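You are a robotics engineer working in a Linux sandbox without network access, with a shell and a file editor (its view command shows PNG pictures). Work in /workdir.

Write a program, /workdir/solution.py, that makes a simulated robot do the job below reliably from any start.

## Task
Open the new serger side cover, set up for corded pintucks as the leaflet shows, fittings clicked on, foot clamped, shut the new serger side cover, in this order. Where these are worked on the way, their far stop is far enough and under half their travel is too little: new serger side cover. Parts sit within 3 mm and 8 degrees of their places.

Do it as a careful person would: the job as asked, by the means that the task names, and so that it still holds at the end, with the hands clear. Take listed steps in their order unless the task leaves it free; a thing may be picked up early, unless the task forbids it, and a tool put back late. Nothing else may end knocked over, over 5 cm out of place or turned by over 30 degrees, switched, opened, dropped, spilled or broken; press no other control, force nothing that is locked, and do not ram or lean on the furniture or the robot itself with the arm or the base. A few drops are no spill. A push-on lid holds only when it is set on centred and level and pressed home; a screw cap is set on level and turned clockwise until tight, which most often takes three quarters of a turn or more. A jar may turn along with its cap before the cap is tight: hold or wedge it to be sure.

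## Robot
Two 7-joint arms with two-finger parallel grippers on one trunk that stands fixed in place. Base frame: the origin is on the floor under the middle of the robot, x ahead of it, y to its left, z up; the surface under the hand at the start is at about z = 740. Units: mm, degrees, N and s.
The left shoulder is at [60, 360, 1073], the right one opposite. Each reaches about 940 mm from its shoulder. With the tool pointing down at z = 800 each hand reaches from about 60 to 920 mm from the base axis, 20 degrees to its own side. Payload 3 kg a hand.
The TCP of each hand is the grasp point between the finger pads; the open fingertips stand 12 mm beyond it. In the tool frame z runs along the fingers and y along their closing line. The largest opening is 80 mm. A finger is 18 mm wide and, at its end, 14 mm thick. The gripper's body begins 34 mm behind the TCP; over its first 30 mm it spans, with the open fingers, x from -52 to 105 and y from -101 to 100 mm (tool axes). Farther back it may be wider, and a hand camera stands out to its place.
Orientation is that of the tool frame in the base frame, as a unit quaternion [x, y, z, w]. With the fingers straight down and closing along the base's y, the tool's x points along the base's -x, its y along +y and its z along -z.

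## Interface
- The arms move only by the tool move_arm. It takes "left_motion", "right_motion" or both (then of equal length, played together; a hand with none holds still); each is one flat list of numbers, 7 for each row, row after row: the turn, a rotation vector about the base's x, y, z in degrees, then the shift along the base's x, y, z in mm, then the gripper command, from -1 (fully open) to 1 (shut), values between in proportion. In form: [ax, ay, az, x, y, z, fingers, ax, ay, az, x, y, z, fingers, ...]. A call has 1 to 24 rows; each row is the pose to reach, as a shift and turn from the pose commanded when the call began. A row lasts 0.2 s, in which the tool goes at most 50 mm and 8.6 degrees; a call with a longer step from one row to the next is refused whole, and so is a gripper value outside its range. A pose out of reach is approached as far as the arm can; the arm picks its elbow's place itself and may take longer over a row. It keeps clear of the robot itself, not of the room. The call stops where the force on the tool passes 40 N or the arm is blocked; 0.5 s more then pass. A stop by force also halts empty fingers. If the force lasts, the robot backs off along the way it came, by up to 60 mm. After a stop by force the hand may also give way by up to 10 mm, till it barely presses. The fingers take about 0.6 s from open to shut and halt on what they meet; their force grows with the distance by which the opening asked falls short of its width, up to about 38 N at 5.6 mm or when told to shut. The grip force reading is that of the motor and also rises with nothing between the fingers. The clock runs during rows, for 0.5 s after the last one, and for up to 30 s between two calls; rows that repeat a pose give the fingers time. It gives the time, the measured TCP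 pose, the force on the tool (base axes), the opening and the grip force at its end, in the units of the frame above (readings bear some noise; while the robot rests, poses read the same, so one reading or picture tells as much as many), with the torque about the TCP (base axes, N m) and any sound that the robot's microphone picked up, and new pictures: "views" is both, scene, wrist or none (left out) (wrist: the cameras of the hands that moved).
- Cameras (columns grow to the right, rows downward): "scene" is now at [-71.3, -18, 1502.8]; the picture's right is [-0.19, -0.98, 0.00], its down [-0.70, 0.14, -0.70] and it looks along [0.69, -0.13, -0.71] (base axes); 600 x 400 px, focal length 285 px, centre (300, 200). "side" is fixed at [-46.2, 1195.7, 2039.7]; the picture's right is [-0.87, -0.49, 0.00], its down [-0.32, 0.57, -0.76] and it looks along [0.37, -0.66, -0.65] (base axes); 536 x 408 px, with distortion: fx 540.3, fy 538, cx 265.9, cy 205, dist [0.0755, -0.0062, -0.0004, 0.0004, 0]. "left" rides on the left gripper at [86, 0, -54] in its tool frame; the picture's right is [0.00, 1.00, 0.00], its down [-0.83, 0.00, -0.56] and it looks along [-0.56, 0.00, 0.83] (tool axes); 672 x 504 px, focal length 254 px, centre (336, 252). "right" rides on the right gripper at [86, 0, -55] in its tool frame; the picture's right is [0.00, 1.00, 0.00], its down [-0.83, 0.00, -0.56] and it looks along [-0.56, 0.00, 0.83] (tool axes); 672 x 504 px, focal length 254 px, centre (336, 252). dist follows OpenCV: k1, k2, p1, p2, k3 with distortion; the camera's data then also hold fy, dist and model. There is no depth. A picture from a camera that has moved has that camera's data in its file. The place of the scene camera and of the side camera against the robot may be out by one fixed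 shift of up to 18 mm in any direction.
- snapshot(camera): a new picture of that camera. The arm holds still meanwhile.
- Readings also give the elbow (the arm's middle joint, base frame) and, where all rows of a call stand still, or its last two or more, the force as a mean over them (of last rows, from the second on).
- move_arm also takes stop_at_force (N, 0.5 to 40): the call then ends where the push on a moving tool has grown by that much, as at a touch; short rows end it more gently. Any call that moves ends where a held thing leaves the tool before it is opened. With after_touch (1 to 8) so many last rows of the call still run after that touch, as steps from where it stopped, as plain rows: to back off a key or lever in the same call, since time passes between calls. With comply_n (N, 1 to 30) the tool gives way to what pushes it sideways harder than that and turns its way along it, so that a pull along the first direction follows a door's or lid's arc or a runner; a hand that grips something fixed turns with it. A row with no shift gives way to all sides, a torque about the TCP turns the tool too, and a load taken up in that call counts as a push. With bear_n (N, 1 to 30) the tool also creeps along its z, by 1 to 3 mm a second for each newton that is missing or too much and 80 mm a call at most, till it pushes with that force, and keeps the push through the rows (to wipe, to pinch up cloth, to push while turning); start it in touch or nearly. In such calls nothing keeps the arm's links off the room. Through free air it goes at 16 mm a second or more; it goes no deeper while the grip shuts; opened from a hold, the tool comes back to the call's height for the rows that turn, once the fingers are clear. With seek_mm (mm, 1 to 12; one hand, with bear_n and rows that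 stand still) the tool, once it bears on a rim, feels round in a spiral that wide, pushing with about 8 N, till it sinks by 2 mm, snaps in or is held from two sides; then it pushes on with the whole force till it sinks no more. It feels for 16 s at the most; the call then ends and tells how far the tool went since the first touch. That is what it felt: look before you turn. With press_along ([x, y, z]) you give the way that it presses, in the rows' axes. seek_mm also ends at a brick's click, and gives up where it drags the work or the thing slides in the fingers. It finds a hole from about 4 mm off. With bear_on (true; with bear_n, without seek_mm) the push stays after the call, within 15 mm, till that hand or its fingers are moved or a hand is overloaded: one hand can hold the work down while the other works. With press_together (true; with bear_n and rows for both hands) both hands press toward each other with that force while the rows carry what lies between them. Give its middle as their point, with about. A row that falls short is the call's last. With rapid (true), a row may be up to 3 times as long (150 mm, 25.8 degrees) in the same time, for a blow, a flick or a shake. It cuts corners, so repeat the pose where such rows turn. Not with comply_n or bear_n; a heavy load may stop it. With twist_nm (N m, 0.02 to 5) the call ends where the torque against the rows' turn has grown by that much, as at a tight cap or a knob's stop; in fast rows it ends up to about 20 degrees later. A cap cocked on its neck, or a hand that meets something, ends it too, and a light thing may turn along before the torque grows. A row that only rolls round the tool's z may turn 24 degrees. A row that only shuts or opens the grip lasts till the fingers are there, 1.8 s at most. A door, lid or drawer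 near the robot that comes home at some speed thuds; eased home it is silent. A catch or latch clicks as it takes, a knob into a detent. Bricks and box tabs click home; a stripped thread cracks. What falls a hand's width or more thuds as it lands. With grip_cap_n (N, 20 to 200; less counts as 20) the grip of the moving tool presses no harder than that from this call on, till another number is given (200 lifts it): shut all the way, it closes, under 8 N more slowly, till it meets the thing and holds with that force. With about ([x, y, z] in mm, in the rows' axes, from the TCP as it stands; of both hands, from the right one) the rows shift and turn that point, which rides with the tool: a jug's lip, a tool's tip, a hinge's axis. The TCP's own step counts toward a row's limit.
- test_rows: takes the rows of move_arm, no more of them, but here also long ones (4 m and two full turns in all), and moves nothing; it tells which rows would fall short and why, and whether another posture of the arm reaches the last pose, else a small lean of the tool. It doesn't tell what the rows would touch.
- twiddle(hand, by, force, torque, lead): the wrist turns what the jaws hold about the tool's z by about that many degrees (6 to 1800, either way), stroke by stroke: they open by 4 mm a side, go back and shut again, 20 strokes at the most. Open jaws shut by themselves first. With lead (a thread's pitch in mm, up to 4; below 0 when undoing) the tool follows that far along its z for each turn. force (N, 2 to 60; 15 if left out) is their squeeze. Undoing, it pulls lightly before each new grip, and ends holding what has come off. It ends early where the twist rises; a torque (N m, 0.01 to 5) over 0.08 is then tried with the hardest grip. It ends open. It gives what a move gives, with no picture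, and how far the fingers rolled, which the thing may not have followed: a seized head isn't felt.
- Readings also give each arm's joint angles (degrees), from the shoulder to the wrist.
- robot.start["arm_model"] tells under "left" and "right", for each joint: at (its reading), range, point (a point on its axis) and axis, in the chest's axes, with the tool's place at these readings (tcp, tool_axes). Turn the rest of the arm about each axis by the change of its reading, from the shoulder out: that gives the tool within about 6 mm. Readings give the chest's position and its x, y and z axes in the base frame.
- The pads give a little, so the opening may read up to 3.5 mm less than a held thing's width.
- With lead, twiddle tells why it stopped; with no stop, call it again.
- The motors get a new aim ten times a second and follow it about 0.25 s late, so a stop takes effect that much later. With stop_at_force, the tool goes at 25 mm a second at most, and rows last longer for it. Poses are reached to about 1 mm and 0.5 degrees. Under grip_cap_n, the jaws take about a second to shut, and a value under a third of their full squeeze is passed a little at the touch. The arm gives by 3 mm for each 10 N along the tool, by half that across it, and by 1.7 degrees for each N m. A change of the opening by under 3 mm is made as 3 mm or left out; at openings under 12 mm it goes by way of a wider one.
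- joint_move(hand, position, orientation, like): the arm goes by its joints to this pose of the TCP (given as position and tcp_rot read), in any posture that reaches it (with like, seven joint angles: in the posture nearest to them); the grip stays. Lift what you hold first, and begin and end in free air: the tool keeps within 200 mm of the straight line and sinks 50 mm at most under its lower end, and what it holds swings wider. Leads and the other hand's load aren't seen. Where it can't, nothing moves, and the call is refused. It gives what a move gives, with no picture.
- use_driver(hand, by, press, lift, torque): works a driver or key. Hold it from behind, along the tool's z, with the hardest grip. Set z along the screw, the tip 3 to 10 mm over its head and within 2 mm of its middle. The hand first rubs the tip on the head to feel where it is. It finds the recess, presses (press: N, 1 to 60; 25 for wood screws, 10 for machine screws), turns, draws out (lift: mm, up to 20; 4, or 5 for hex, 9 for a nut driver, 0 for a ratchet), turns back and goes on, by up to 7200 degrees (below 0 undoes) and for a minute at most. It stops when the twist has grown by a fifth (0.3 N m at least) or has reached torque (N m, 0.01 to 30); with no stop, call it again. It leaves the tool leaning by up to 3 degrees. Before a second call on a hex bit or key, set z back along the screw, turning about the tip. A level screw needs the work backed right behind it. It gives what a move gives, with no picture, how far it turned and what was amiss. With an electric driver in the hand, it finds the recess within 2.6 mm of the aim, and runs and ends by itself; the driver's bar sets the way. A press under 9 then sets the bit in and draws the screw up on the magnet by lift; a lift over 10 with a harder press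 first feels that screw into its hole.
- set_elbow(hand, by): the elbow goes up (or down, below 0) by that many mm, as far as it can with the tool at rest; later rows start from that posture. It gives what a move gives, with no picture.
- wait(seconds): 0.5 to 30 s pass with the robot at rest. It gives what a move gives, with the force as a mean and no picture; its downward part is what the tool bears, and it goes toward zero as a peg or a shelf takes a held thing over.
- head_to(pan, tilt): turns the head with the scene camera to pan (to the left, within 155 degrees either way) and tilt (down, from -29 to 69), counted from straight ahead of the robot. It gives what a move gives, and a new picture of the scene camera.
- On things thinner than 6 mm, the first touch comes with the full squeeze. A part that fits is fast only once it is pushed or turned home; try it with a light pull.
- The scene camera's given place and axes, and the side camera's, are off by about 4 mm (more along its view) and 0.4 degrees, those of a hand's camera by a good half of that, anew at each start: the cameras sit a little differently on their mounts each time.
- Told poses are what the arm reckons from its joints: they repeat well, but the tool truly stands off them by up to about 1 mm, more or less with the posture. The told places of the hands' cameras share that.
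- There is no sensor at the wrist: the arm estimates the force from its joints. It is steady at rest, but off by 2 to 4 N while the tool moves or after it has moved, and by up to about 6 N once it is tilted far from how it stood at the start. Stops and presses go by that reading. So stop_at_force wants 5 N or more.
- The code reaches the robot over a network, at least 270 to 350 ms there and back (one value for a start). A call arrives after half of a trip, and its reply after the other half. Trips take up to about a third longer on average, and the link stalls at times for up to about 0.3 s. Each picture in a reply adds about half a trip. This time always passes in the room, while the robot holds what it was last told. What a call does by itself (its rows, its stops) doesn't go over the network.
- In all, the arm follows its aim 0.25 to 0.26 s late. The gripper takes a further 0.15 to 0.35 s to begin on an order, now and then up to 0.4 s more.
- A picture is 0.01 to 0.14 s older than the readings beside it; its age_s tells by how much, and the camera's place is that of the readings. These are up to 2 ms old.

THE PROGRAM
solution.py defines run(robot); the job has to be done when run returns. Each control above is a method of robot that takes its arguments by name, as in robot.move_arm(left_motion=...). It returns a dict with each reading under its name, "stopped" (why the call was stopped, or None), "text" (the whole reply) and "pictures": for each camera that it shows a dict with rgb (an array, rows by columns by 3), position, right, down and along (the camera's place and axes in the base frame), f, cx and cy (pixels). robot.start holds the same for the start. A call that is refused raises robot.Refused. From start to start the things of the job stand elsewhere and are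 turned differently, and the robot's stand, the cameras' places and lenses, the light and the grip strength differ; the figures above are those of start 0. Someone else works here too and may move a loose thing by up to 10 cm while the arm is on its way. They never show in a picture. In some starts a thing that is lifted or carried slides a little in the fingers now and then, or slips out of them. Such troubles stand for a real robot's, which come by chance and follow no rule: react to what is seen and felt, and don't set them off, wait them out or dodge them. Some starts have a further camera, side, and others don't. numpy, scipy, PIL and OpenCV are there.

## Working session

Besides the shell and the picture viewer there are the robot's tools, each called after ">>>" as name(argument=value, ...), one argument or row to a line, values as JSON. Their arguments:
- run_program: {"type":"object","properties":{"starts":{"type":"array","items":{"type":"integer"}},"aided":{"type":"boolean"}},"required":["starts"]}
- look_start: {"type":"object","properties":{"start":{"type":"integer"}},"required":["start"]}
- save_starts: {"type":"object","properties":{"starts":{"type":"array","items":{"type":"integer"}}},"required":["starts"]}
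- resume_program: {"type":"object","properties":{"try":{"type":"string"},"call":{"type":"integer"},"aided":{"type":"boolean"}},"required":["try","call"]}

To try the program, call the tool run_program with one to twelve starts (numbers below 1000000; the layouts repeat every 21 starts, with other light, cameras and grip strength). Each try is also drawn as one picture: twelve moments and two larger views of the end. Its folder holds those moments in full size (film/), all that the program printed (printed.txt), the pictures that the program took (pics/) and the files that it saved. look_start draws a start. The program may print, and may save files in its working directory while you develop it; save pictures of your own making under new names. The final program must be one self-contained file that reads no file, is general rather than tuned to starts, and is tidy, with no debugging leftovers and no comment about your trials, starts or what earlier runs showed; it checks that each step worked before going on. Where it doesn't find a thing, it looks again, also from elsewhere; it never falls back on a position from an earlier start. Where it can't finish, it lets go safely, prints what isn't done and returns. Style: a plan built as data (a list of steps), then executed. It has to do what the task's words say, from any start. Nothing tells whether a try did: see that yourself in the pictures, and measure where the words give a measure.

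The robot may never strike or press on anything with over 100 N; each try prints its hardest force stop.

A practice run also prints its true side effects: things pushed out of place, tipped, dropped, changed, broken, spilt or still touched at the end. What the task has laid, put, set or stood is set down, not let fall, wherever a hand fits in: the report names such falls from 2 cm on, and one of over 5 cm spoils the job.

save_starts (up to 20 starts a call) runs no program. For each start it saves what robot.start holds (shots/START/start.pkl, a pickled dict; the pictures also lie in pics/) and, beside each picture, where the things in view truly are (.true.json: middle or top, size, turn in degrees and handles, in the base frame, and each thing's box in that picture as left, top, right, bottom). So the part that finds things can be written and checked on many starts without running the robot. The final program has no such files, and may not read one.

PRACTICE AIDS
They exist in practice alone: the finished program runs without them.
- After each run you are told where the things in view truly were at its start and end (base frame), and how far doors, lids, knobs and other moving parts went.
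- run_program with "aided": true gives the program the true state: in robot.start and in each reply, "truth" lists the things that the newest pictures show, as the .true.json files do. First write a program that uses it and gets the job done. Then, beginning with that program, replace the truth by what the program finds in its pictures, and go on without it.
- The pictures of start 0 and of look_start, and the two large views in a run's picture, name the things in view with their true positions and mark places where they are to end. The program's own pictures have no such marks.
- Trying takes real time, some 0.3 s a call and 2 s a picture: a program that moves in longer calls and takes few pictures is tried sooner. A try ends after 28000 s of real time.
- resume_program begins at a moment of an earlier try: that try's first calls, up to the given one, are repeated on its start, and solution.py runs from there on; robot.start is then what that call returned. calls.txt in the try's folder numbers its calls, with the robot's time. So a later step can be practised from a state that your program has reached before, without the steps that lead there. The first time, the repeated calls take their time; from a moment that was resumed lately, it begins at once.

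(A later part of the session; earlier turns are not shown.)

```bash
cd /workdir; cat /tmp/e.py; ls -la src; cat ed.py
```

```text
import sys;sys.path.insert(0,'/workdir')
from ed import *
# ---- hand
sub('d_hand','''        return Balls(np.vstack([carried(hand, self.pose), self.chain''','''        return Balls(np.vstack([carried(np.vstack([hand, self.load]), self.pose), self.chain''')
between('d_hand','    def take_route','class Rig','''    def hop(self, step):
        """Goes to a step by its joints. False if the robot knows no such way."""
        try:
            self.rig.call("joint_move", hand=self.side, position=step.pose.p.tolist(), like=step.posture.tolist(),
                          orientation=Rotation.from_matrix(step.pose.R).as_quat().tolist())
        except Trouble:
            return False
        if self.rig.halt:
            raise Trouble(f"the {self.side} hand was stopped: {self.rig.halt}")
        self.aim = step.pose
        return True

    def take_route(self, solids, route):
        """Goes by its joints where it is in free air, so that the elbow is under control; elsewhere by slow rows."""
        for free, stretch in itertools.groupby(route[1:], key=lambda step: step.free):
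            steps = list(stretch)
            if not free:
                self.must_go(*(step.pose for step in steps), step=12, pause=False)
            while free and steps:
                near = np.cumprod([np.abs(step.posture - self.joints).max() < 60 for step in steps]).sum()
                clear = (k for k in range(near - 1, -1, -2) if self.swing(solids, self.joints, steps[k].posture))
                k = next((k for k in itertools.islice(clear, 0, 9, 3) if self.hop(steps[k])), None)
                if k is None:
                    k = min(3, len(steps) - 1)
                    self.must_go(*(step.pose for step in steps[:k + 1]), step=12, pause=False)
                steps = steps[k + 1:]
        self.aim = self.pose


''')
sub('devtail.py',"""    n=len(self.sounds);_S['n']+=1;out=_call(self,control,**k)
""","""    n=len(self.sounds);_S['n']+=1
    try: out=_call(self,control,**k)
    except Trouble as t:
        _S['n']-=1;h=self.left if k.get('hand')=='left' else self.right;_log('  REFUSED',str(t)[:70],_r(h.pose.p,0),_r(h.joints,0),_r(k.get('position',0),0),_r(k.get('like',0),0));raise
""")
# ---- parts
sub('g_parts','''    ("any", rings((5, DECK), (5, 1108)) + (*MAST, 0)), ("any", rings((6.5, 1108), (6.5, MAST_TOP)) + (*MAST, 0))]''','''    (colour, points + (*MAST, 0)) for colour, points in MAST_SHAPE.pieces]''')
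sub('g_parts','UPRIGHTS = [','''MAST_SHAPE = Shape([("any", rings((5, DECK), (5, 1108))), ("any", rings((6.5, 1108), (6.5, MAST_TOP)))])
UPRIGHTS = [''')
sub('g_parts','''is_round=False, leeway=(1, 1, 0, 0.5, 0.5, 3))''','''is_round=False, leeway=(0.7, 0.7, 0, 1, 1, 3))
STEM = Shape([("any", rings((3, 0), (3, 80)))])''')
# ---- bench
between('h_bench','    def find_bar','    def find_all','''    def fit_bar(self, views, stand, yaws):
        """The bar is in the wooden stand that it rises from, its arms along the stand's length."""
        starts = [stand @ level(0, 0, 10, yaw) for yaw in yaws]
        score, pose = best_fit(views, BAR.shape, starts, BAR.leeway, reaches=(6, 4, 3, 2, 2))
        if score > SURE:
            self.parts["bar"].pose, self.parts["stand"].pose = pose, stand
        return score > SURE

''')
sub('h_bench','''            return self.find_bar(views, places)
''','''            stands = search(views, STAND.shape, STAND.attitudes(TABLE)[:6], places, STAND.leeway, [], 10)
            return any(self.fit_bar(views, stand, (0, 180)) for _, stand in stands)
''')
sub('h_bench','''        pose, shares = fit(views, part.kind.shape, part.pose, part.kind.leeway, reaches=reaches)
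''','''        if part.kind is BAR:
            stand, shares = fit(views, STAND.shape, self.parts["stand"].pose, STAND.leeway, reaches=reaches)
            return support(shares) > 0.5 and self.fit_bar(views, stand, [part.pose.yaw - stand.yaw])
        pose, shares = fit(views, part.kind.shape, part.pose, part.kind.leeway, reaches=reaches)
''')
# ---- work
sub('j_work','''        if part.kind is not BAR:
            self.pose.p[1]''','''        self.pose.p[1]''')
sub('j_work',"        self.pose.p[1] -= hand","        self.pose.p[1] -= hand") 
sub('j_work','''        hand.load, part.pose = carried(part.kind.balls, self.pose), None
''','''        part.pose = None
        self.settle(self.pose)

    def settle(self, pose):
        self.pose, self.hand.load = pose, carried(self.part.kind.balls, pose)
''')
sub('j_work','''            self.pose = tool.inverse() @ pose
            self.hand.load = carried(self.part.kind.balls, self.pose)
''','''            self.settle(tool.inverse() @ pose)
''')
between('j_work','    def carry(','        self.hold.check()','''    def pick(self, part, take):
        hand = take.hand
        self.open_to(hand, part.kind.opening)
        pose = take.pose.shifted(part.pose.p - take.spot.pose.p)
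        pose = pose.shifted(self.approach(hand, part, pose, take.empty, [pose.shifted(by) for by in take.loaded]))
        self.take(hand, part, pose)
        hand.must_go(*[pose.shifted(by) for by in take.loaded], step=12)

    def carry(self, part, take, leave, snaps=False):
        """Takes a round part by one stance and leaves it by another."""
        hand, spot = take.hand, leave.spot
        self.pick(part, take)
        way_in = [leave.pose.shifted(by) for by in reversed(leave.loaded)]
        self.travel(hand, way_in[0], way_in[1:] + [leave.pose])
''')
sub('j_work','''        if part.kind.is_round:
            part.pose = Pose(spot.pose.p - spot.short * Z)
            self.confirm(hand, part, part.pose)
''','''        self.confirm(hand, part, Pose(spot.pose.p - spot.short * Z))
''')
sub('j_work','''        if self.hold:
            hand, part, source = self.hold.hand, self.hold.part, self.hold.source
''','''        if self.hold:
            hand, part, source = self.hold.hand, self.hold.part, self.hold.source
            if hand.gap > self.hold.gap / 2 and part.kind is BAR:
                return
''')
# ---- job
between('k_job','FOOT_READY, ','class Job','''FOOT_READY, FOOT_SEAT = level(-60.8, -70.4, BED, -90), level(-29.5, -70.2, BED, -90)
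GUIDE_READY, GUIDE_SEAT = level(-116, -118, BED, -42), level(-74.4, -66.6, 849, -90)
BAR_DEPTH = 35.0


''')
between('k_job','    def look_at_plate','    def cover_grasp','''    def see_at_plate(self, hand, part):
        """Measures the foot or the guide against the needle plate. Returns its pose on the serger."""
        self.open_to(hand, OPEN)
        self.travel(hand, self.on_serger(-115, -70, 925, 0, 0, (0, 0, 0)))
        view = hand.look()
        self.bench.find_plate(view)
        starts = [part.pose.shifted(by * self.bench.plate.R[:, 0]) for by in (0, -3, 3, -7)]
        score, part.pose = best_fit([view], part.kind.shape, starts, (3, 3, 0, 0, 0, 4), reaches=(6, 4, 2, 1.5))
        if score < 0.55:
            part.pose = None
            raise Trouble(f"the {part.name} isn't where it was put")
        return self.bench.plate.inverse() @ part.pose

    def bring_to_bed(self, part, grasp, opening, place):
        """Lays the foot or the guide ready on the bed."""
        hand, pose, place = self.left, part.pose @ grasp, self.bench.serger @ place
        self.open_to(hand, opening)
        self.travel(hand, pose.shifted(45 * Z), [pose])
        hand.go_exactly(hand.aim)
        self.take(hand, part, pose)
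        hand.must_go(pose.shifted(45 * Z), step=10)
        goal = place @ self.hold.pose.inverse()
        self.travel(hand, goal.backed(25).shifted(5 * Z), [goal])
        self.set_down(goal, 9, 4)
        self.let_go(part.kind.gap + 10, hand.pose.backed(25).shifted(5 * Z))
        part.pose = place
        self.see_at_plate(hand, part)

    def lay_foot(self):
        foot = self.parts["foot"]
        self.inspect(*(part for part in (self.parts["guide"], foot) if part.loose))
        low = -2.0 if TABLE + 10 < foot.pose.p[2] < BED - 10 else 1.0
        self.bring_to_bed(foot, placed(pointing(90, 30), vec(0, -8, low), PAD_TIP), 34, FOOT_READY)

    def lay_guide(self):
        guide = self.parts["guide"]
        self.inspect(guide)
        self.bring_to_bed(guide, GUIDE.grasp(3.5 * X, 0, 30), 22, GUIDE_READY)

''')
between('k_job','    def slide_foot','    def lever_push','''    def slide_foot(self):
        foot, serger = self.parts["foot"], self.bench.serger
        grasp, back = placed(pointing(90, 48), vec(0, -16, 1.3), PAD_TIP), serger.R @ vec(-25, 0, 15)
        hand = self.handiest([serger @ FOOT_READY @ grasp, serger @ FOOT_SEAT @ grasp])
        self.see_at_plate(hand, foot)
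        pose, goal = foot.pose @ grasp, self.bench.plate @ FOOT_SEAT @ grasp
        for _ in range(4):
            self.open_to(hand, 30)
            self.travel(hand, pose.shifted(back), [pose])
            hand.go_exactly(pose.shifted(4 * Z), step=8)
            hand.touch(pose.shifted(-4 * Z), 1)
            lift = (hand.pose.p[2] - pose.p[2] + 0.3) * Z
            with self.reaching_in(hand, goal.shifted(back)):
                hand.go_exactly(pose.shifted(lift))
                self.close_on(hand, "foot", FOOT.gap)
                if np.linalg.norm(goal.p - pose.p) > 22:
                    hand.go_exactly(goal.shifted(lift - 20 * serger.R[:, 0]), step=2, stop_at_force=15)
                hand.go_exactly(goal.shifted(lift), step=1.5, stop_at_force=15)
            foot.pose = serger @ FOOT_SEAT
            error = FOOT_SEAT.p - self.see_at_plate(hand, foot).p
            if (np.abs(error[:2]) < (0.8, 1.1)).all():
                return
            pose, goal = goal, goal.shifted(serger.R @ (error * (1, 1, 0)))
        raise Trouble("the foot doesn't come to its place under the presser bar")

''')
between('k_job','''        if np.linalg.norm(self.see_foot''','    def mount','''        if np.linalg.norm((self.see_at_plate(self.right, self.parts["foot"]).p - FOOT_SEAT.p)[:2]) > 1.5:
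            raise Trouble("the foot has been pushed from its place")

    @staticmethod
    def tube_grasp(guide, height):
        return guide @ placed(pointing(90, 40), vec(4, -1, height), PAD_TIP)

    def drop_in_guide(self):
        """Takes the guide by its tube, the only grip that has room at the pocket, and lowers it in."""
        hand, guide = self.right, self.parts["guide"]
        pose, seat = self.tube_grasp(guide.pose, 6), self.bench.plate @ GUIDE_SEAT
        self.open_to(hand, 14)
        self.travel(hand, pose.shifted(25 * Z), [pose, self.tube_grasp(seat, 16), self.tube_grasp(seat, 6)])
        hand.go_exactly(pose.shifted(12 * Z), step=8)
        hand.must_go(pose.shifted(3 * Z), step=4)
        hand.touch(pose.shifted(-4 * Z), 0.7, 5)
        height = 6.6 + hand.pose.p[2] - pose.p[2]
        with self.reaching_in(hand, pose.shifted(25 * Z)):
            if abs(height - 6.4) > 2.5:
                raise Trouble("the fingers don't come down beside the guide's tube")
            hand.go(self.tube_grasp(guide.pose, height))
            self.close_on(hand, "guide", 9.5)
            self.hold = Hold(hand, guide)
        goal = self.tube_grasp(seat, height)
        hand.must_go(hand.aim.shifted(4 * Z), goal.shifted(10 * Z), step=9)
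        for offset in ((0, 0), (-1.2, 0), (1.2, 0), (0, 1.2), (0, -1.2), (-2.4, 0), (2.4, 0)):
            if self.set_down(goal.shifted(seat.R @ vec(*offset[::-1], 0)), 7) < 3.5:
                break
        self.let_go(15, hand.pose.shifted(22 * Z))

    def seat_guide(self):
        hand, guide = self.right, self.parts["guide"]
        self.see_at_plate(hand, guide)
        self.drop_in_guide()
        hand.grip(0)
        top = placed(pointing(self.bench.serger.yaw, 40), guide.pose.at((4, 0, 15.3)), PAD_TIP)
        hand.go_exactly(top.shifted(5 * Z), step=5)
        with self.reaching_in(hand, top.shifted(25 * Z)):
            hand.touch(top.shifted(-4 * Z), 1, 5)
            snapped = hand.press()
        guide.pose = self.bench.plate @ GUIDE_SEAT
        if np.linalg.norm(self.see_at_plate(hand, guide).p - GUIDE_SEAT.p) > 2 or not snapped:
            raise Trouble("the guide hasn't snapped in")
        guide.loose = False

''')
between('k_job','    def raise_bar','    def see_bar','''    def sight_stem(self):
        """Measures, from two sides with the left hand, how the held bar hangs. Returns where the mast is."""
        hand, hold, views = self.left, self.hold, []
        mast = self.bench.serger @ level(*MAST, 0)
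        self.open_to(hand, OPEN)
        for azimuths in ((-90, -105, -75, -120), (-30, -15, -45, -55)):
            outlooks = (placed(pointing(azimuth, tilt), mast.p + (MAST_TOP + 35) * Z, HAND_CAMERA.at(distance * Z))
                        for distance in (210, 260, 330) for azimuth in azimuths for tilt in (40, 25))
            if any(self.try_travel(hand, outlook) for outlook in outlooks):
                views.append(hand.look())
        tool = hold.hand.pose
        starts = [tool @ Pose(by * Z, turn(Y, lean)) @ hold.pose for lean in range(-8, 9, 2) for by in (0, -3, 3)]
        score, pose = best_fit(views, STEM, starts, (3, 3, 1, 2, 2, 0), reaches=(4, 3, 2, 1.5))
        if len(views) < 2 or score < SURE:
            raise Trouble("the thread bar's stem isn't to be seen over the mast")
        hold.settle(tool.inverse() @ pose)
        return fit(views, MAST_SHAPE, mast, (1.5, 1.5, 0, 0, 0, 0), reaches=(3, 2, 1.5))[0].p

    def raise_bar(self):
        hand, bar = self.right, self.parts["bar"]
        mast = Spot(self.bench.serger @ level(*MAST, MAST_TOP - BAR_DEPTH), ("mast",), BAR_DEPTH + 22)
        while self.hold is None:
            part, legs = Chooser(self.bench, (hand,)).next_move([bar], mast)
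            for take, leave in legs:
                self.carry(part, take, leave) if part is not bar else self.pick(bar, take)
            self.leave = leave
        leave = self.leave
        self.travel(hand, leave.pose.shifted(leave.loaded[0]), [leave.pose])
        for _ in range(2):
            goal = self.hold.tool_for(self.sight_stem() + mast.pose.p[2] * Z, hand.pose.R)
            if np.linalg.norm(rotation_vector(goal.R @ hand.pose.R.T)) < 2.5:
                break
            hand.go_exactly(goal.shifted(mast.rise * Z), step=5)
        height = self.set_down(goal, mast.rise - 8, 8)
        if not -6 < height < 15:
            hand.go(goal.shifted(mast.rise * Z), step=10)
            raise Trouble("the thread bar hasn't gone into the mast")
        self.let_go(BAR.opening, hand.pose.shifted(leave.empty))
        bar.pose = level(*mast.pose.p, bar.pose.yaw)

''')
sub('k_job','''    ("stand the guide ready, clear of the cover", Job.stage_guide),''','''    ("lay the guide ready on the bed", Job.lay_guide),''')
sub('devtail.py',"""_wrap(Job,'see_foot',lambda j,o,t,*a:_log('  foot',_pp(j.parts['foot'].pose)))""","""_wrap(Job,'see_at_plate',lambda j,o,t,h,p:_log('  at plate',p.name,_r(o.p),_r(o.yaw)))
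_wrap(Job,'sight_stem',lambda j,o,t:_log('  stem',_pp(j.hold.hand.pose@j.hold.pose),'mast',_loc(o),'in hand',_r(j.hold.pose.p)))""")
total 124
drwxr-xr-x  2 agent agent  4096 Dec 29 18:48 .
drwxr-xr-x 10 agent agent  4096 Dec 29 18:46 ..
-rw-r--r--  1 agent agent  3836 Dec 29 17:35 a_math.py
-rw-r--r--  1 agent agent  6882 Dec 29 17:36 b_body.py
-rw-r--r--  1 agent agent  3953 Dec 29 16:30 c_scene.py
-rw-r--r--  1 agent agent 13609 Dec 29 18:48 d_hand.py
-rw-r--r--  1 agent agent  4497 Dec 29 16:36 e_eye.py
-rw-r--r--  1 agent agent  9270 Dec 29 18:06 f_fit.py
-rw-r--r--  1 agent agent  3121 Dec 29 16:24 f_mount.py
-rw-r--r--  1 agent agent  6220 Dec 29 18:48 g_parts.py
-rw-r--r--  1 agent agent 11098 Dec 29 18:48 h_bench.py
-rw-r--r--  1 agent agent  7944 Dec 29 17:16 i_stance.py
-rw-r--r--  1 agent agent 10502 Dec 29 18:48 j_work.py
-rw-r--r--  1 agent agent 16880 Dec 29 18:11 k_job.py
def sub(f,a,b):
    f='/workdir/'+(f if f.endswith('.py') else [x for x in __import__('glob').glob('/workdir/src/'+f+'*')][0][9:])
    s=open(f).read();assert s.count(a)==1,(f,s.count(a),a);open(f,'w').write(s.replace(a,b))
def between(f,a,b,new):
    """replace from the start of a up to (not including) b"""
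    f='/workdir/'+(f if f.endswith('.py') else [x for x in __import__('glob').glob('/workdir/src/'+f+'*')][0][9:])
    s=open(f).read();assert s.count(a)==1,(f,s.count(a),a);i=s.index(a);j=s.index(b,i+1) if b else len(s);open(f,'w').write(s[:i]+new+s[j:])
```

```bash
cd /workdir; cat src/k_job.py
```

```text
# ---------------------------------------------------------------- the steps

FOOT_READY, FOOT_SEAT, GUIDE_SEAT = (-60.8, -70.4, BED), (-29.5, -70.2, BED), (-74.4, -66.6, 849.0)
BAR_DEPTH = 35.0


class Job(Worker):
    """Each step raises Trouble unless it has seen, felt or heard that it worked, and may then be begun anew."""

    def survey(self):
        hands = self.left, self.right
        for hand in hands:
            self.park(hand)
        views = self.look_round(*hands)
        found = calibrate(hands, views)
        missing = self.bench.find_all(views)
        if missing and missing != ["foot"]:
            raise Trouble(f"not found: {', '.join(missing)}")
        self.bench.map_clutter(views, found)

    def inspect(self, *parts):
        """Takes a close look at the foot or the guide with the left hand."""
        hand, known = self.left, next(part for part in parts if part.pose)
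        self.open_to(hand, OPEN)
        self.park(self.right)
        outlooks = (placed(pointing(azimuth, tilt), known.pose.p, (35, 0, distance))
                    for distance in (75, 120) for azimuth in (0, -45, -90) for tilt in (0, 15))
        if not any(self.try_travel(hand, outlook) for outlook in outlooks):
            raise Trouble(f"no way to look at the {known.name}")
        view, centre = hand.look(), known.pose.p
        for part in parts:
            if not (part.pose and self.bench.measure(part, [view]) or self.bench.find(part, [view], around(centre, 130, 2))):
                part.pose = None
                raise Trouble(f"the {part.name} isn't to be seen")
        return view

    def look_at_plate(self, hand):
        self.open_to(hand, OPEN)
        self.travel(hand, self.on_serger(-115, -70, 925, 0, 0, (0, 0, 0)))
        view = hand.look()
        self.bench.find_plate(view)
        return view

    def see_foot(self, hand):
        """Measures the foot against the needle plate. Returns how far it is from its seat."""
        view = self.look_at_plate(hand)
        foot, serger, plate = self.parts["foot"], self.bench.serger, self.bench.plate
        expected = plate @ serger.inverse() @ foot.pose
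        score, pose = best_fit([view], FOOT.shape, [expected.shifted(by * plate.R[:, 0]) for by in (0, -3, 3, -7)],
                               (3, 3, 0, 0, 0, 4), reaches=(6, 4, 2, 1.5))
        if score < 0.55:
            foot.pose = None
            raise Trouble("the foot isn't on the needle plate")
        foot.pose = serger @ plate.inverse() @ pose
        return serger.at(FOOT_SEAT) - foot.pose.p

    def lay_foot(self):
        hand, foot = self.left, self.parts["foot"]
        self.inspect(*(part for part in (self.parts["guide"], foot) if part.loose))
        low = -2.5 if foot.pose.p[2] > TABLE + 10 and foot.pose.p[2] < BED - 10 else 1.0
        pose = foot.pose @ placed(pointing(90, 30), vec(0, -8, low), PAD_TIP)
        self.open_to(hand, 34)
        self.travel(hand, pose.shifted(45 * Z), [pose])
        hand.go_exactly(hand.aim)
        self.take(hand, foot, pose)
        hand.must_go(pose.shifted(45 * Z), step=10)
        goal = self.bench.serger @ level(*FOOT_READY, -90) @ self.hold.pose.inverse()
        back = self.bench.serger.R @ vec(-15, 0, 20)
        self.travel(hand, goal.shifted(back), [goal])
        self.set_down(goal, 9, 4)
        self.let_go(28, hand.pose.shifted(back))
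        foot.pose = self.bench.serger @ level(*FOOT_READY, -90)
        self.see_foot(hand)

    def stage_guide(self):
        hand, guide = self.left, self.parts["guide"]
        self.inspect(guide)
        base, solids = guide.pose.at((3, 0, 0)), self.obstacles(hand, "guide", "table")
        pose = max((GUIDE.grasp(base, guide.pose.yaw, tilt) for tilt in (0, 8, 16, 24)),
                   key=lambda pose: clearance(solids, carried(hand_balls(26), pose), ROOMY))
        self.open_to(hand, 26)
        self.travel(hand, pose.shifted(45 * Z), [pose])
        hand.go_exactly(hand.aim)
        self.take(hand, guide, pose)
        hand.must_go(pose.shifted(45 * Z), step=10)
        for place in self.bench.free_places((-80, 220), (140, 400), (-10, 260)):
            stand = Pose(place, self.bench.serger.R @ turn(Z, -100))
            goal, again = stand @ self.hold.pose.inverse(), self.tube_grasp(stand, 6.4)
            if hand.arm_room(solids, [again.shifted(40 * Z), again]) > ROOMY and \
                    self.try_travel(hand, goal.shifted(35 * Z), [goal]):
                break
        else:
            raise Trouble("no free place for the guide")
        self.set_down(goal, 9)
        self.let_go(26, hand.pose.shifted(45 * Z))
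        self.confirm(hand, guide, stand, 12)

    def cover_grasp(self, angle):
        handle = self.bench.cover_frame(angle).at((-29.5, 5.5, 83))
        return placed(pointing(self.bench.serger.yaw + 90, angle / 5 - 80), handle, (7, 0, 8))

    def swing_cover(self, angle):
        hand, start, heard = self.left, self.bench.cover, len(self.rig.sounds)
        arc = [self.cover_grasp(a) for a in np.linspace(start, angle + 3, int(abs(angle - start) / 2) + 2)]
        self.open_to(hand, 56)
        self.travel(hand, arc[0].backed(45), arc)
        with self.reaching_in(hand):
            hand.touch(arc[0], 5, 9)
            self.close_on(hand, "cover's handle", 40)
            hand.play(arc[1:] + arc[-1:])
            for beyond in range(1, -11, -2) if angle == 0 else ():
                if self.rig.heard(heard) or not hand.go(self.cover_grasp(beyond), step=1.5):
                    break
            self.bench.cover = float(min(np.arange(0, COVER_TRAVEL + 1),
                                         key=lambda a: np.linalg.norm(self.cover_grasp(a).p - hand.pose.p)))
            if hand.gap < 30 or abs(self.bench.cover - angle) > 4 or angle == 0 and not self.rig.heard(heard):
                raise Trouble("the cover hasn't come along")
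        self.bench.cover = angle

    def slide_foot(self):
        foot, seat = self.parts["foot"], self.bench.serger @ level(*FOOT_SEAT, -90)
        grasp, back = placed(pointing(90, 48), vec(0, -16, 1.3), PAD_TIP), self.bench.serger.R @ vec(-25, 0, 15)
        hand = self.handiest([foot.pose @ grasp, seat @ grasp])
        self.see_foot(hand)
        pose, goal = foot.pose @ grasp, seat @ grasp
        for _ in range(4):
            self.open_to(hand, 30)
            self.travel(hand, pose.shifted(back), [pose])
            hand.go_exactly(pose.shifted(4 * Z), step=8)
            hand.touch(pose.shifted(-4 * Z), 1)
            lift = (hand.pose.p[2] - pose.p[2] + 0.3) * Z
            with self.reaching_in(hand, goal.shifted(back)):
                hand.go_exactly(pose.shifted(lift))
                self.close_on(hand, "foot", FOOT.gap)
                if np.linalg.norm(goal.p - pose.p) > 22:
                    hand.go_exactly(goal.shifted(lift - 20 * self.bench.serger.R[:, 0]), step=2, stop_at_force=15)
                hand.go_exactly(goal.shifted(lift), step=1.5, stop_at_force=15)
            foot.pose = seat
            error = self.see_foot(hand)
            if np.linalg.norm(error) < 0.8:
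                return
            pose, goal = goal, goal.shifted(error)
        raise Trouble("the foot doesn't come to its place under the presser bar")

    def lever_push(self, angle, lift=0.0):
        u, _, z = Pose(LEVER_PIVOT, turn(Y, -angle)).at((-23, 0, 0))
        return self.on_serger(u - 10, 37.2, z + 8 + lift, 90, -78, (-9, 0, 12))

    def clamp_foot(self):
        hand, aside = self.left, 35 * self.bench.serger.R[:, 1]
        self.open_to(hand, 0)
        self.travel(hand, self.lever_push(0, 12).shifted(aside), [self.lever_push(0), self.lever_push(60)])
        hand.go_exactly(self.lever_push(0, 6), step=6, stop_at_force=9)
        heard = len(self.rig.sounds)
        with self.reaching_in(hand, self.lever_push(45, 6), self.lever_push(45, 8).shifted(aside)):
            hand.play([self.lever_push(angle) for angle in range(0, 41, 3)])
            for angle in range(45, 90, 6):
                clicked = self.rig.heard(heard)
                if not hand.go(self.lever_push(angle), step=1.3) or clicked:
                    break
        if not self.rig.heard(heard):
            raise Trouble("the lever hasn't clicked down")
        self.parts["foot"].loose = False
        if np.linalg.norm(self.see_foot(hand)) > 2.5:
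            raise Trouble("the foot has been pushed from its place")

    @staticmethod
    def tube_grasp(guide, height):
        return guide @ placed(pointing(90, 28), vec(4, -2.5, height), PAD_TIP)

    def seat_guide(self):
        hand, guide = self.left, self.parts["guide"]
        seat = self.bench.plate @ level(*GUIDE_SEAT, -90)
        self.inspect(guide)
        pose = self.tube_grasp(guide.pose, 6.4)
        self.open_to(hand, 14)
        self.travel(hand, pose.shifted(25 * Z), [pose])
        hand.go_exactly(pose.shifted(11 * Z), step=8)
        hand.must_go(pose.shifted(3 * Z), step=4)
        hand.touch(pose.shifted(-4 * Z), 0.7, 5)
        height = 6.7 + hand.pose.p[2] - pose.p[2]
        with self.reaching_in(hand, pose.shifted(25 * Z)):
            if abs(height - 6.7) > 2.5:
                raise Trouble("the fingers don't come down beside the guide's tube")
            hand.go(self.tube_grasp(guide.pose, height))
            self.close_on(hand, "guide", 9.5)
            self.hold = Hold(hand, guide)
        hand.must_go(pose.shifted(40 * Z), step=10)
        goal = self.tube_grasp(seat, height)
        self.travel(hand, goal.shifted(25 * Z), [goal])
        for offset in ((0, 0), (-1.5, 0), (1.5, 0), (0, 1.5), (-2.5, 1), (2.5, 1)):
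            shift = self.bench.serger.R @ vec(*offset, 0)
            if self.set_down(goal.shifted(shift), 9) < 3.5:
                break
        else:
            raise Trouble("the guide doesn't go into its pocket")
        self.let_go(16, hand.pose.shifted(22 * Z))
        hand.grip(0)
        top = self.on_serger(*self.bench.serger.local(seat.at((4, 0, 15.5)) + shift), 0, 28)
        hand.go_exactly(top.shifted(5 * Z), step=5)
        with self.reaching_in(hand, top.shifted(25 * Z)):
            hand.touch(top.shifted(-4 * Z), 1, 5)
            if not hand.press():
                raise Trouble("the guide hasn't snapped in")
        guide.pose, guide.loose = seat, False

    def mount(self, names, pin, height, snaps=False):
        """Puts one of the named parts on a pin."""
        parts = [self.parts[name] for name in names if self.parts[name].loose]
        if any(part.pose is None for part in parts):
            raise Trouble(f"the {parts[0].name} isn't to be seen")
        part = None
        while part not in parts:
            part, legs = Chooser(self.bench, (self.right, self.left)).next_move(parts, self.bench.seat(pin, height))
            for take, leave in legs:
                snapped = self.carry(part, take, leave, snaps and leave.spot.ground[0] == f"pin {pin}")
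        if snaps and not snapped:
            raise Trouble(f"the {part.name} hasn't snapped on")
        part.loose = False

    def raise_bar(self):
        bar = self.parts["bar"]
        mast = Spot(self.bench.serger @ level(*MAST, MAST_TOP - BAR_DEPTH), ("mast",), BAR_DEPTH + 18)
        part = None
        while part is not bar:
            part, legs = Chooser(self.bench, (self.right, self.left)).next_move([bar], mast)
            for take, leave in legs:
                self.carry(part, take, leave)
        bar.pose = level(*mast.pose.p, bar.pose.yaw)

    def see_bar(self):
        """Measures how the bar is turned in the mast, from below."""
        hand, bar = self.right, self.parts["bar"]
        base, yaw = bar.pose.p, bar.pose.yaw
        azimuths = sorted(range(-30, 91, 15), key=lambda azimuth: abs(wrapped(azimuth + 180 - hand.aim.yaw)))
        for azimuth in azimuths:
            if self.try_travel(hand, BAR.grasp(base, azimuth, 78).backed(150)):
                score, pose = best_fit([hand.look()], BAR.shape, [level(*base, yaw + by) for by in range(-30, 31, 5)],
                                       (1, 1, 1, 0.5, 0.5, 5), reaches=(10, 6, 3, 2))
                if score > SURE:
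                    bar.pose = level(*base, pose.yaw)
                    return wrapped(self.bench.serger.yaw + 90 - pose.yaw)
        raise Trouble("the thread bar isn't to be seen in the mast")

    def bar_arc(self, by):
        """Poses that turn the bar in the mast as much of an angle as the arm can, and the angle that they make."""
        hand, bar = self.right, self.parts["bar"]
        solids, own = self.obstacles(hand, "bar"), hand_balls(BAR.opening)
        for angle in by * vec(1, 0.7, 0.45, 0.25):
            best = (GOOD, None)
            turned = [solid.moved(bar.pose @ level(0, 0, 0, angle)) for solid in BAR.body]
            for tilt, roll in itertools.product((78, -78), sorted(range(-170, 171, 10), key=abs)):
                arc = [BAR.grasp(bar.pose.p, hand.middle + roll + a, tilt) for a in np.linspace(0, angle, 7)]
                way = [arc[0].backed(45), *arc, arc[-1].backed(45)]
                room = min(ROOMY, *map(hand.chain.spare, way), clearance(solids, [carried(own, p) for p in way]).min(),
                           clearance(bar.solids(), [carried(PALM, p) for p in way[:2]]).min())
                if room > best[0] and abs(roll + angle) < 175:
                    room = min(room, hand.arm_room(solids, way), hand.arm_room(bar.solids(), way[:2]),
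                               hand.arm_room(turned, way[-2:]))
                    best = (room, arc) if room > best[0] else best
            if best[1]:
                return best[1], angle
        raise Trouble("no way to turn the thread bar")

    def turn_bar(self):
        hand, bar = self.right, self.parts["bar"]
        self.open_to(hand, BAR.opening)
        for _ in range(7):
            error = self.see_bar()
            arc, angle = self.bar_arc(error)
            self.travel(hand, arc[0].backed(45), arc)
            with self.reaching_in(hand):
                hand.touch(arc[0], 6, 9)
                self.close_on(hand, "thread bar", BAR.gap)
                hand.play(sweep([hand.aim, *arc], swing=4) + arc[-1:])
                bar.pose = bar.pose @ level(0, 0, 0, wrapped(hand.pose.yaw - arc[0].yaw))
                if abs(error) < 4 and hand.press():
                    bar.loose = False
            if not bar.loose:
                if abs(self.see_bar()) > 7:
                    raise Trouble("the thread bar has snapped in askew")
                return
        raise Trouble("the thread bar hasn't snapped in")

    def stand_clear(self):
        for hand in (self.left, self.right):
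            self.park(hand)


# ---------------------------------------------------------------- the plan

HOLDERS = ("holder 1", "holder 2", "holder 3")
PLAN = [
    ("look the table over", Job.survey),
    ("lay the foot ready on the needle plate", Job.lay_foot),
    ("stand the guide ready, clear of the cover", Job.stage_guide),
    ("open the side cover", Job.swing_cover, COVER_TRAVEL),
    ("slide the foot under the presser bar", Job.slide_foot),
    ("clamp the foot with the lever", Job.clamp_foot),
    ("click the guide into its pocket", Job.seat_guide),
    ("put a cone holder on the middle pin", Job.mount, HOLDERS, 1, DECK),
    ("put a cone holder on the left pin", Job.mount, HOLDERS, 0, DECK),
    ("put a cone holder on the right pin", Job.mount, HOLDERS, 2, DECK),
    ("put the yellow cone on the middle pin", Job.mount, ["yellow cone"], 1, DECK + 4),
    ("put the orange cone on the left pin", Job.mount, ["orange cone"], 0, DECK + 4),
    ("put the blue cone on the right pin", Job.mount, ["blue cone"], 2, DECK + 4),
    ("put the cord reel on the front pin", Job.mount, ["reel"], 3, DECK),
    ("click the cap on over the reel", Job.mount, ["cap"], 3, DECK + 36, True),
    ("stand the thread bar in the mast", Job.raise_bar),
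    ("turn the bar's long arm to the left and click it home", Job.turn_bar),
    ("shut the side cover", Job.swing_cover, 0.0),
    ("take the hands clear", Job.stand_clear)]
TRIES = 5


def carry_out(job, title, action, *arguments):
    """Does one step, beginning anew after each trouble. False if it can't be done."""
    for attempt in range(TRIES):
        try:
            if attempt:
                job.recover()
            action(job, *arguments)
            print(f"done: {title}")
            return True
        except Trouble as trouble:
            print(f"trouble: {title}: {trouble}")
    return False


def run(robot):
    job = Job(robot)
    for number, step in enumerate(PLAN):
        if not carry_out(job, *step):
            for action in (job.recover, job.stand_clear):
                with contextlib.suppress(Trouble):
                    action()
            print("not done:", "; ".join(title for title, *_ in PLAN[number:]))
            return
```

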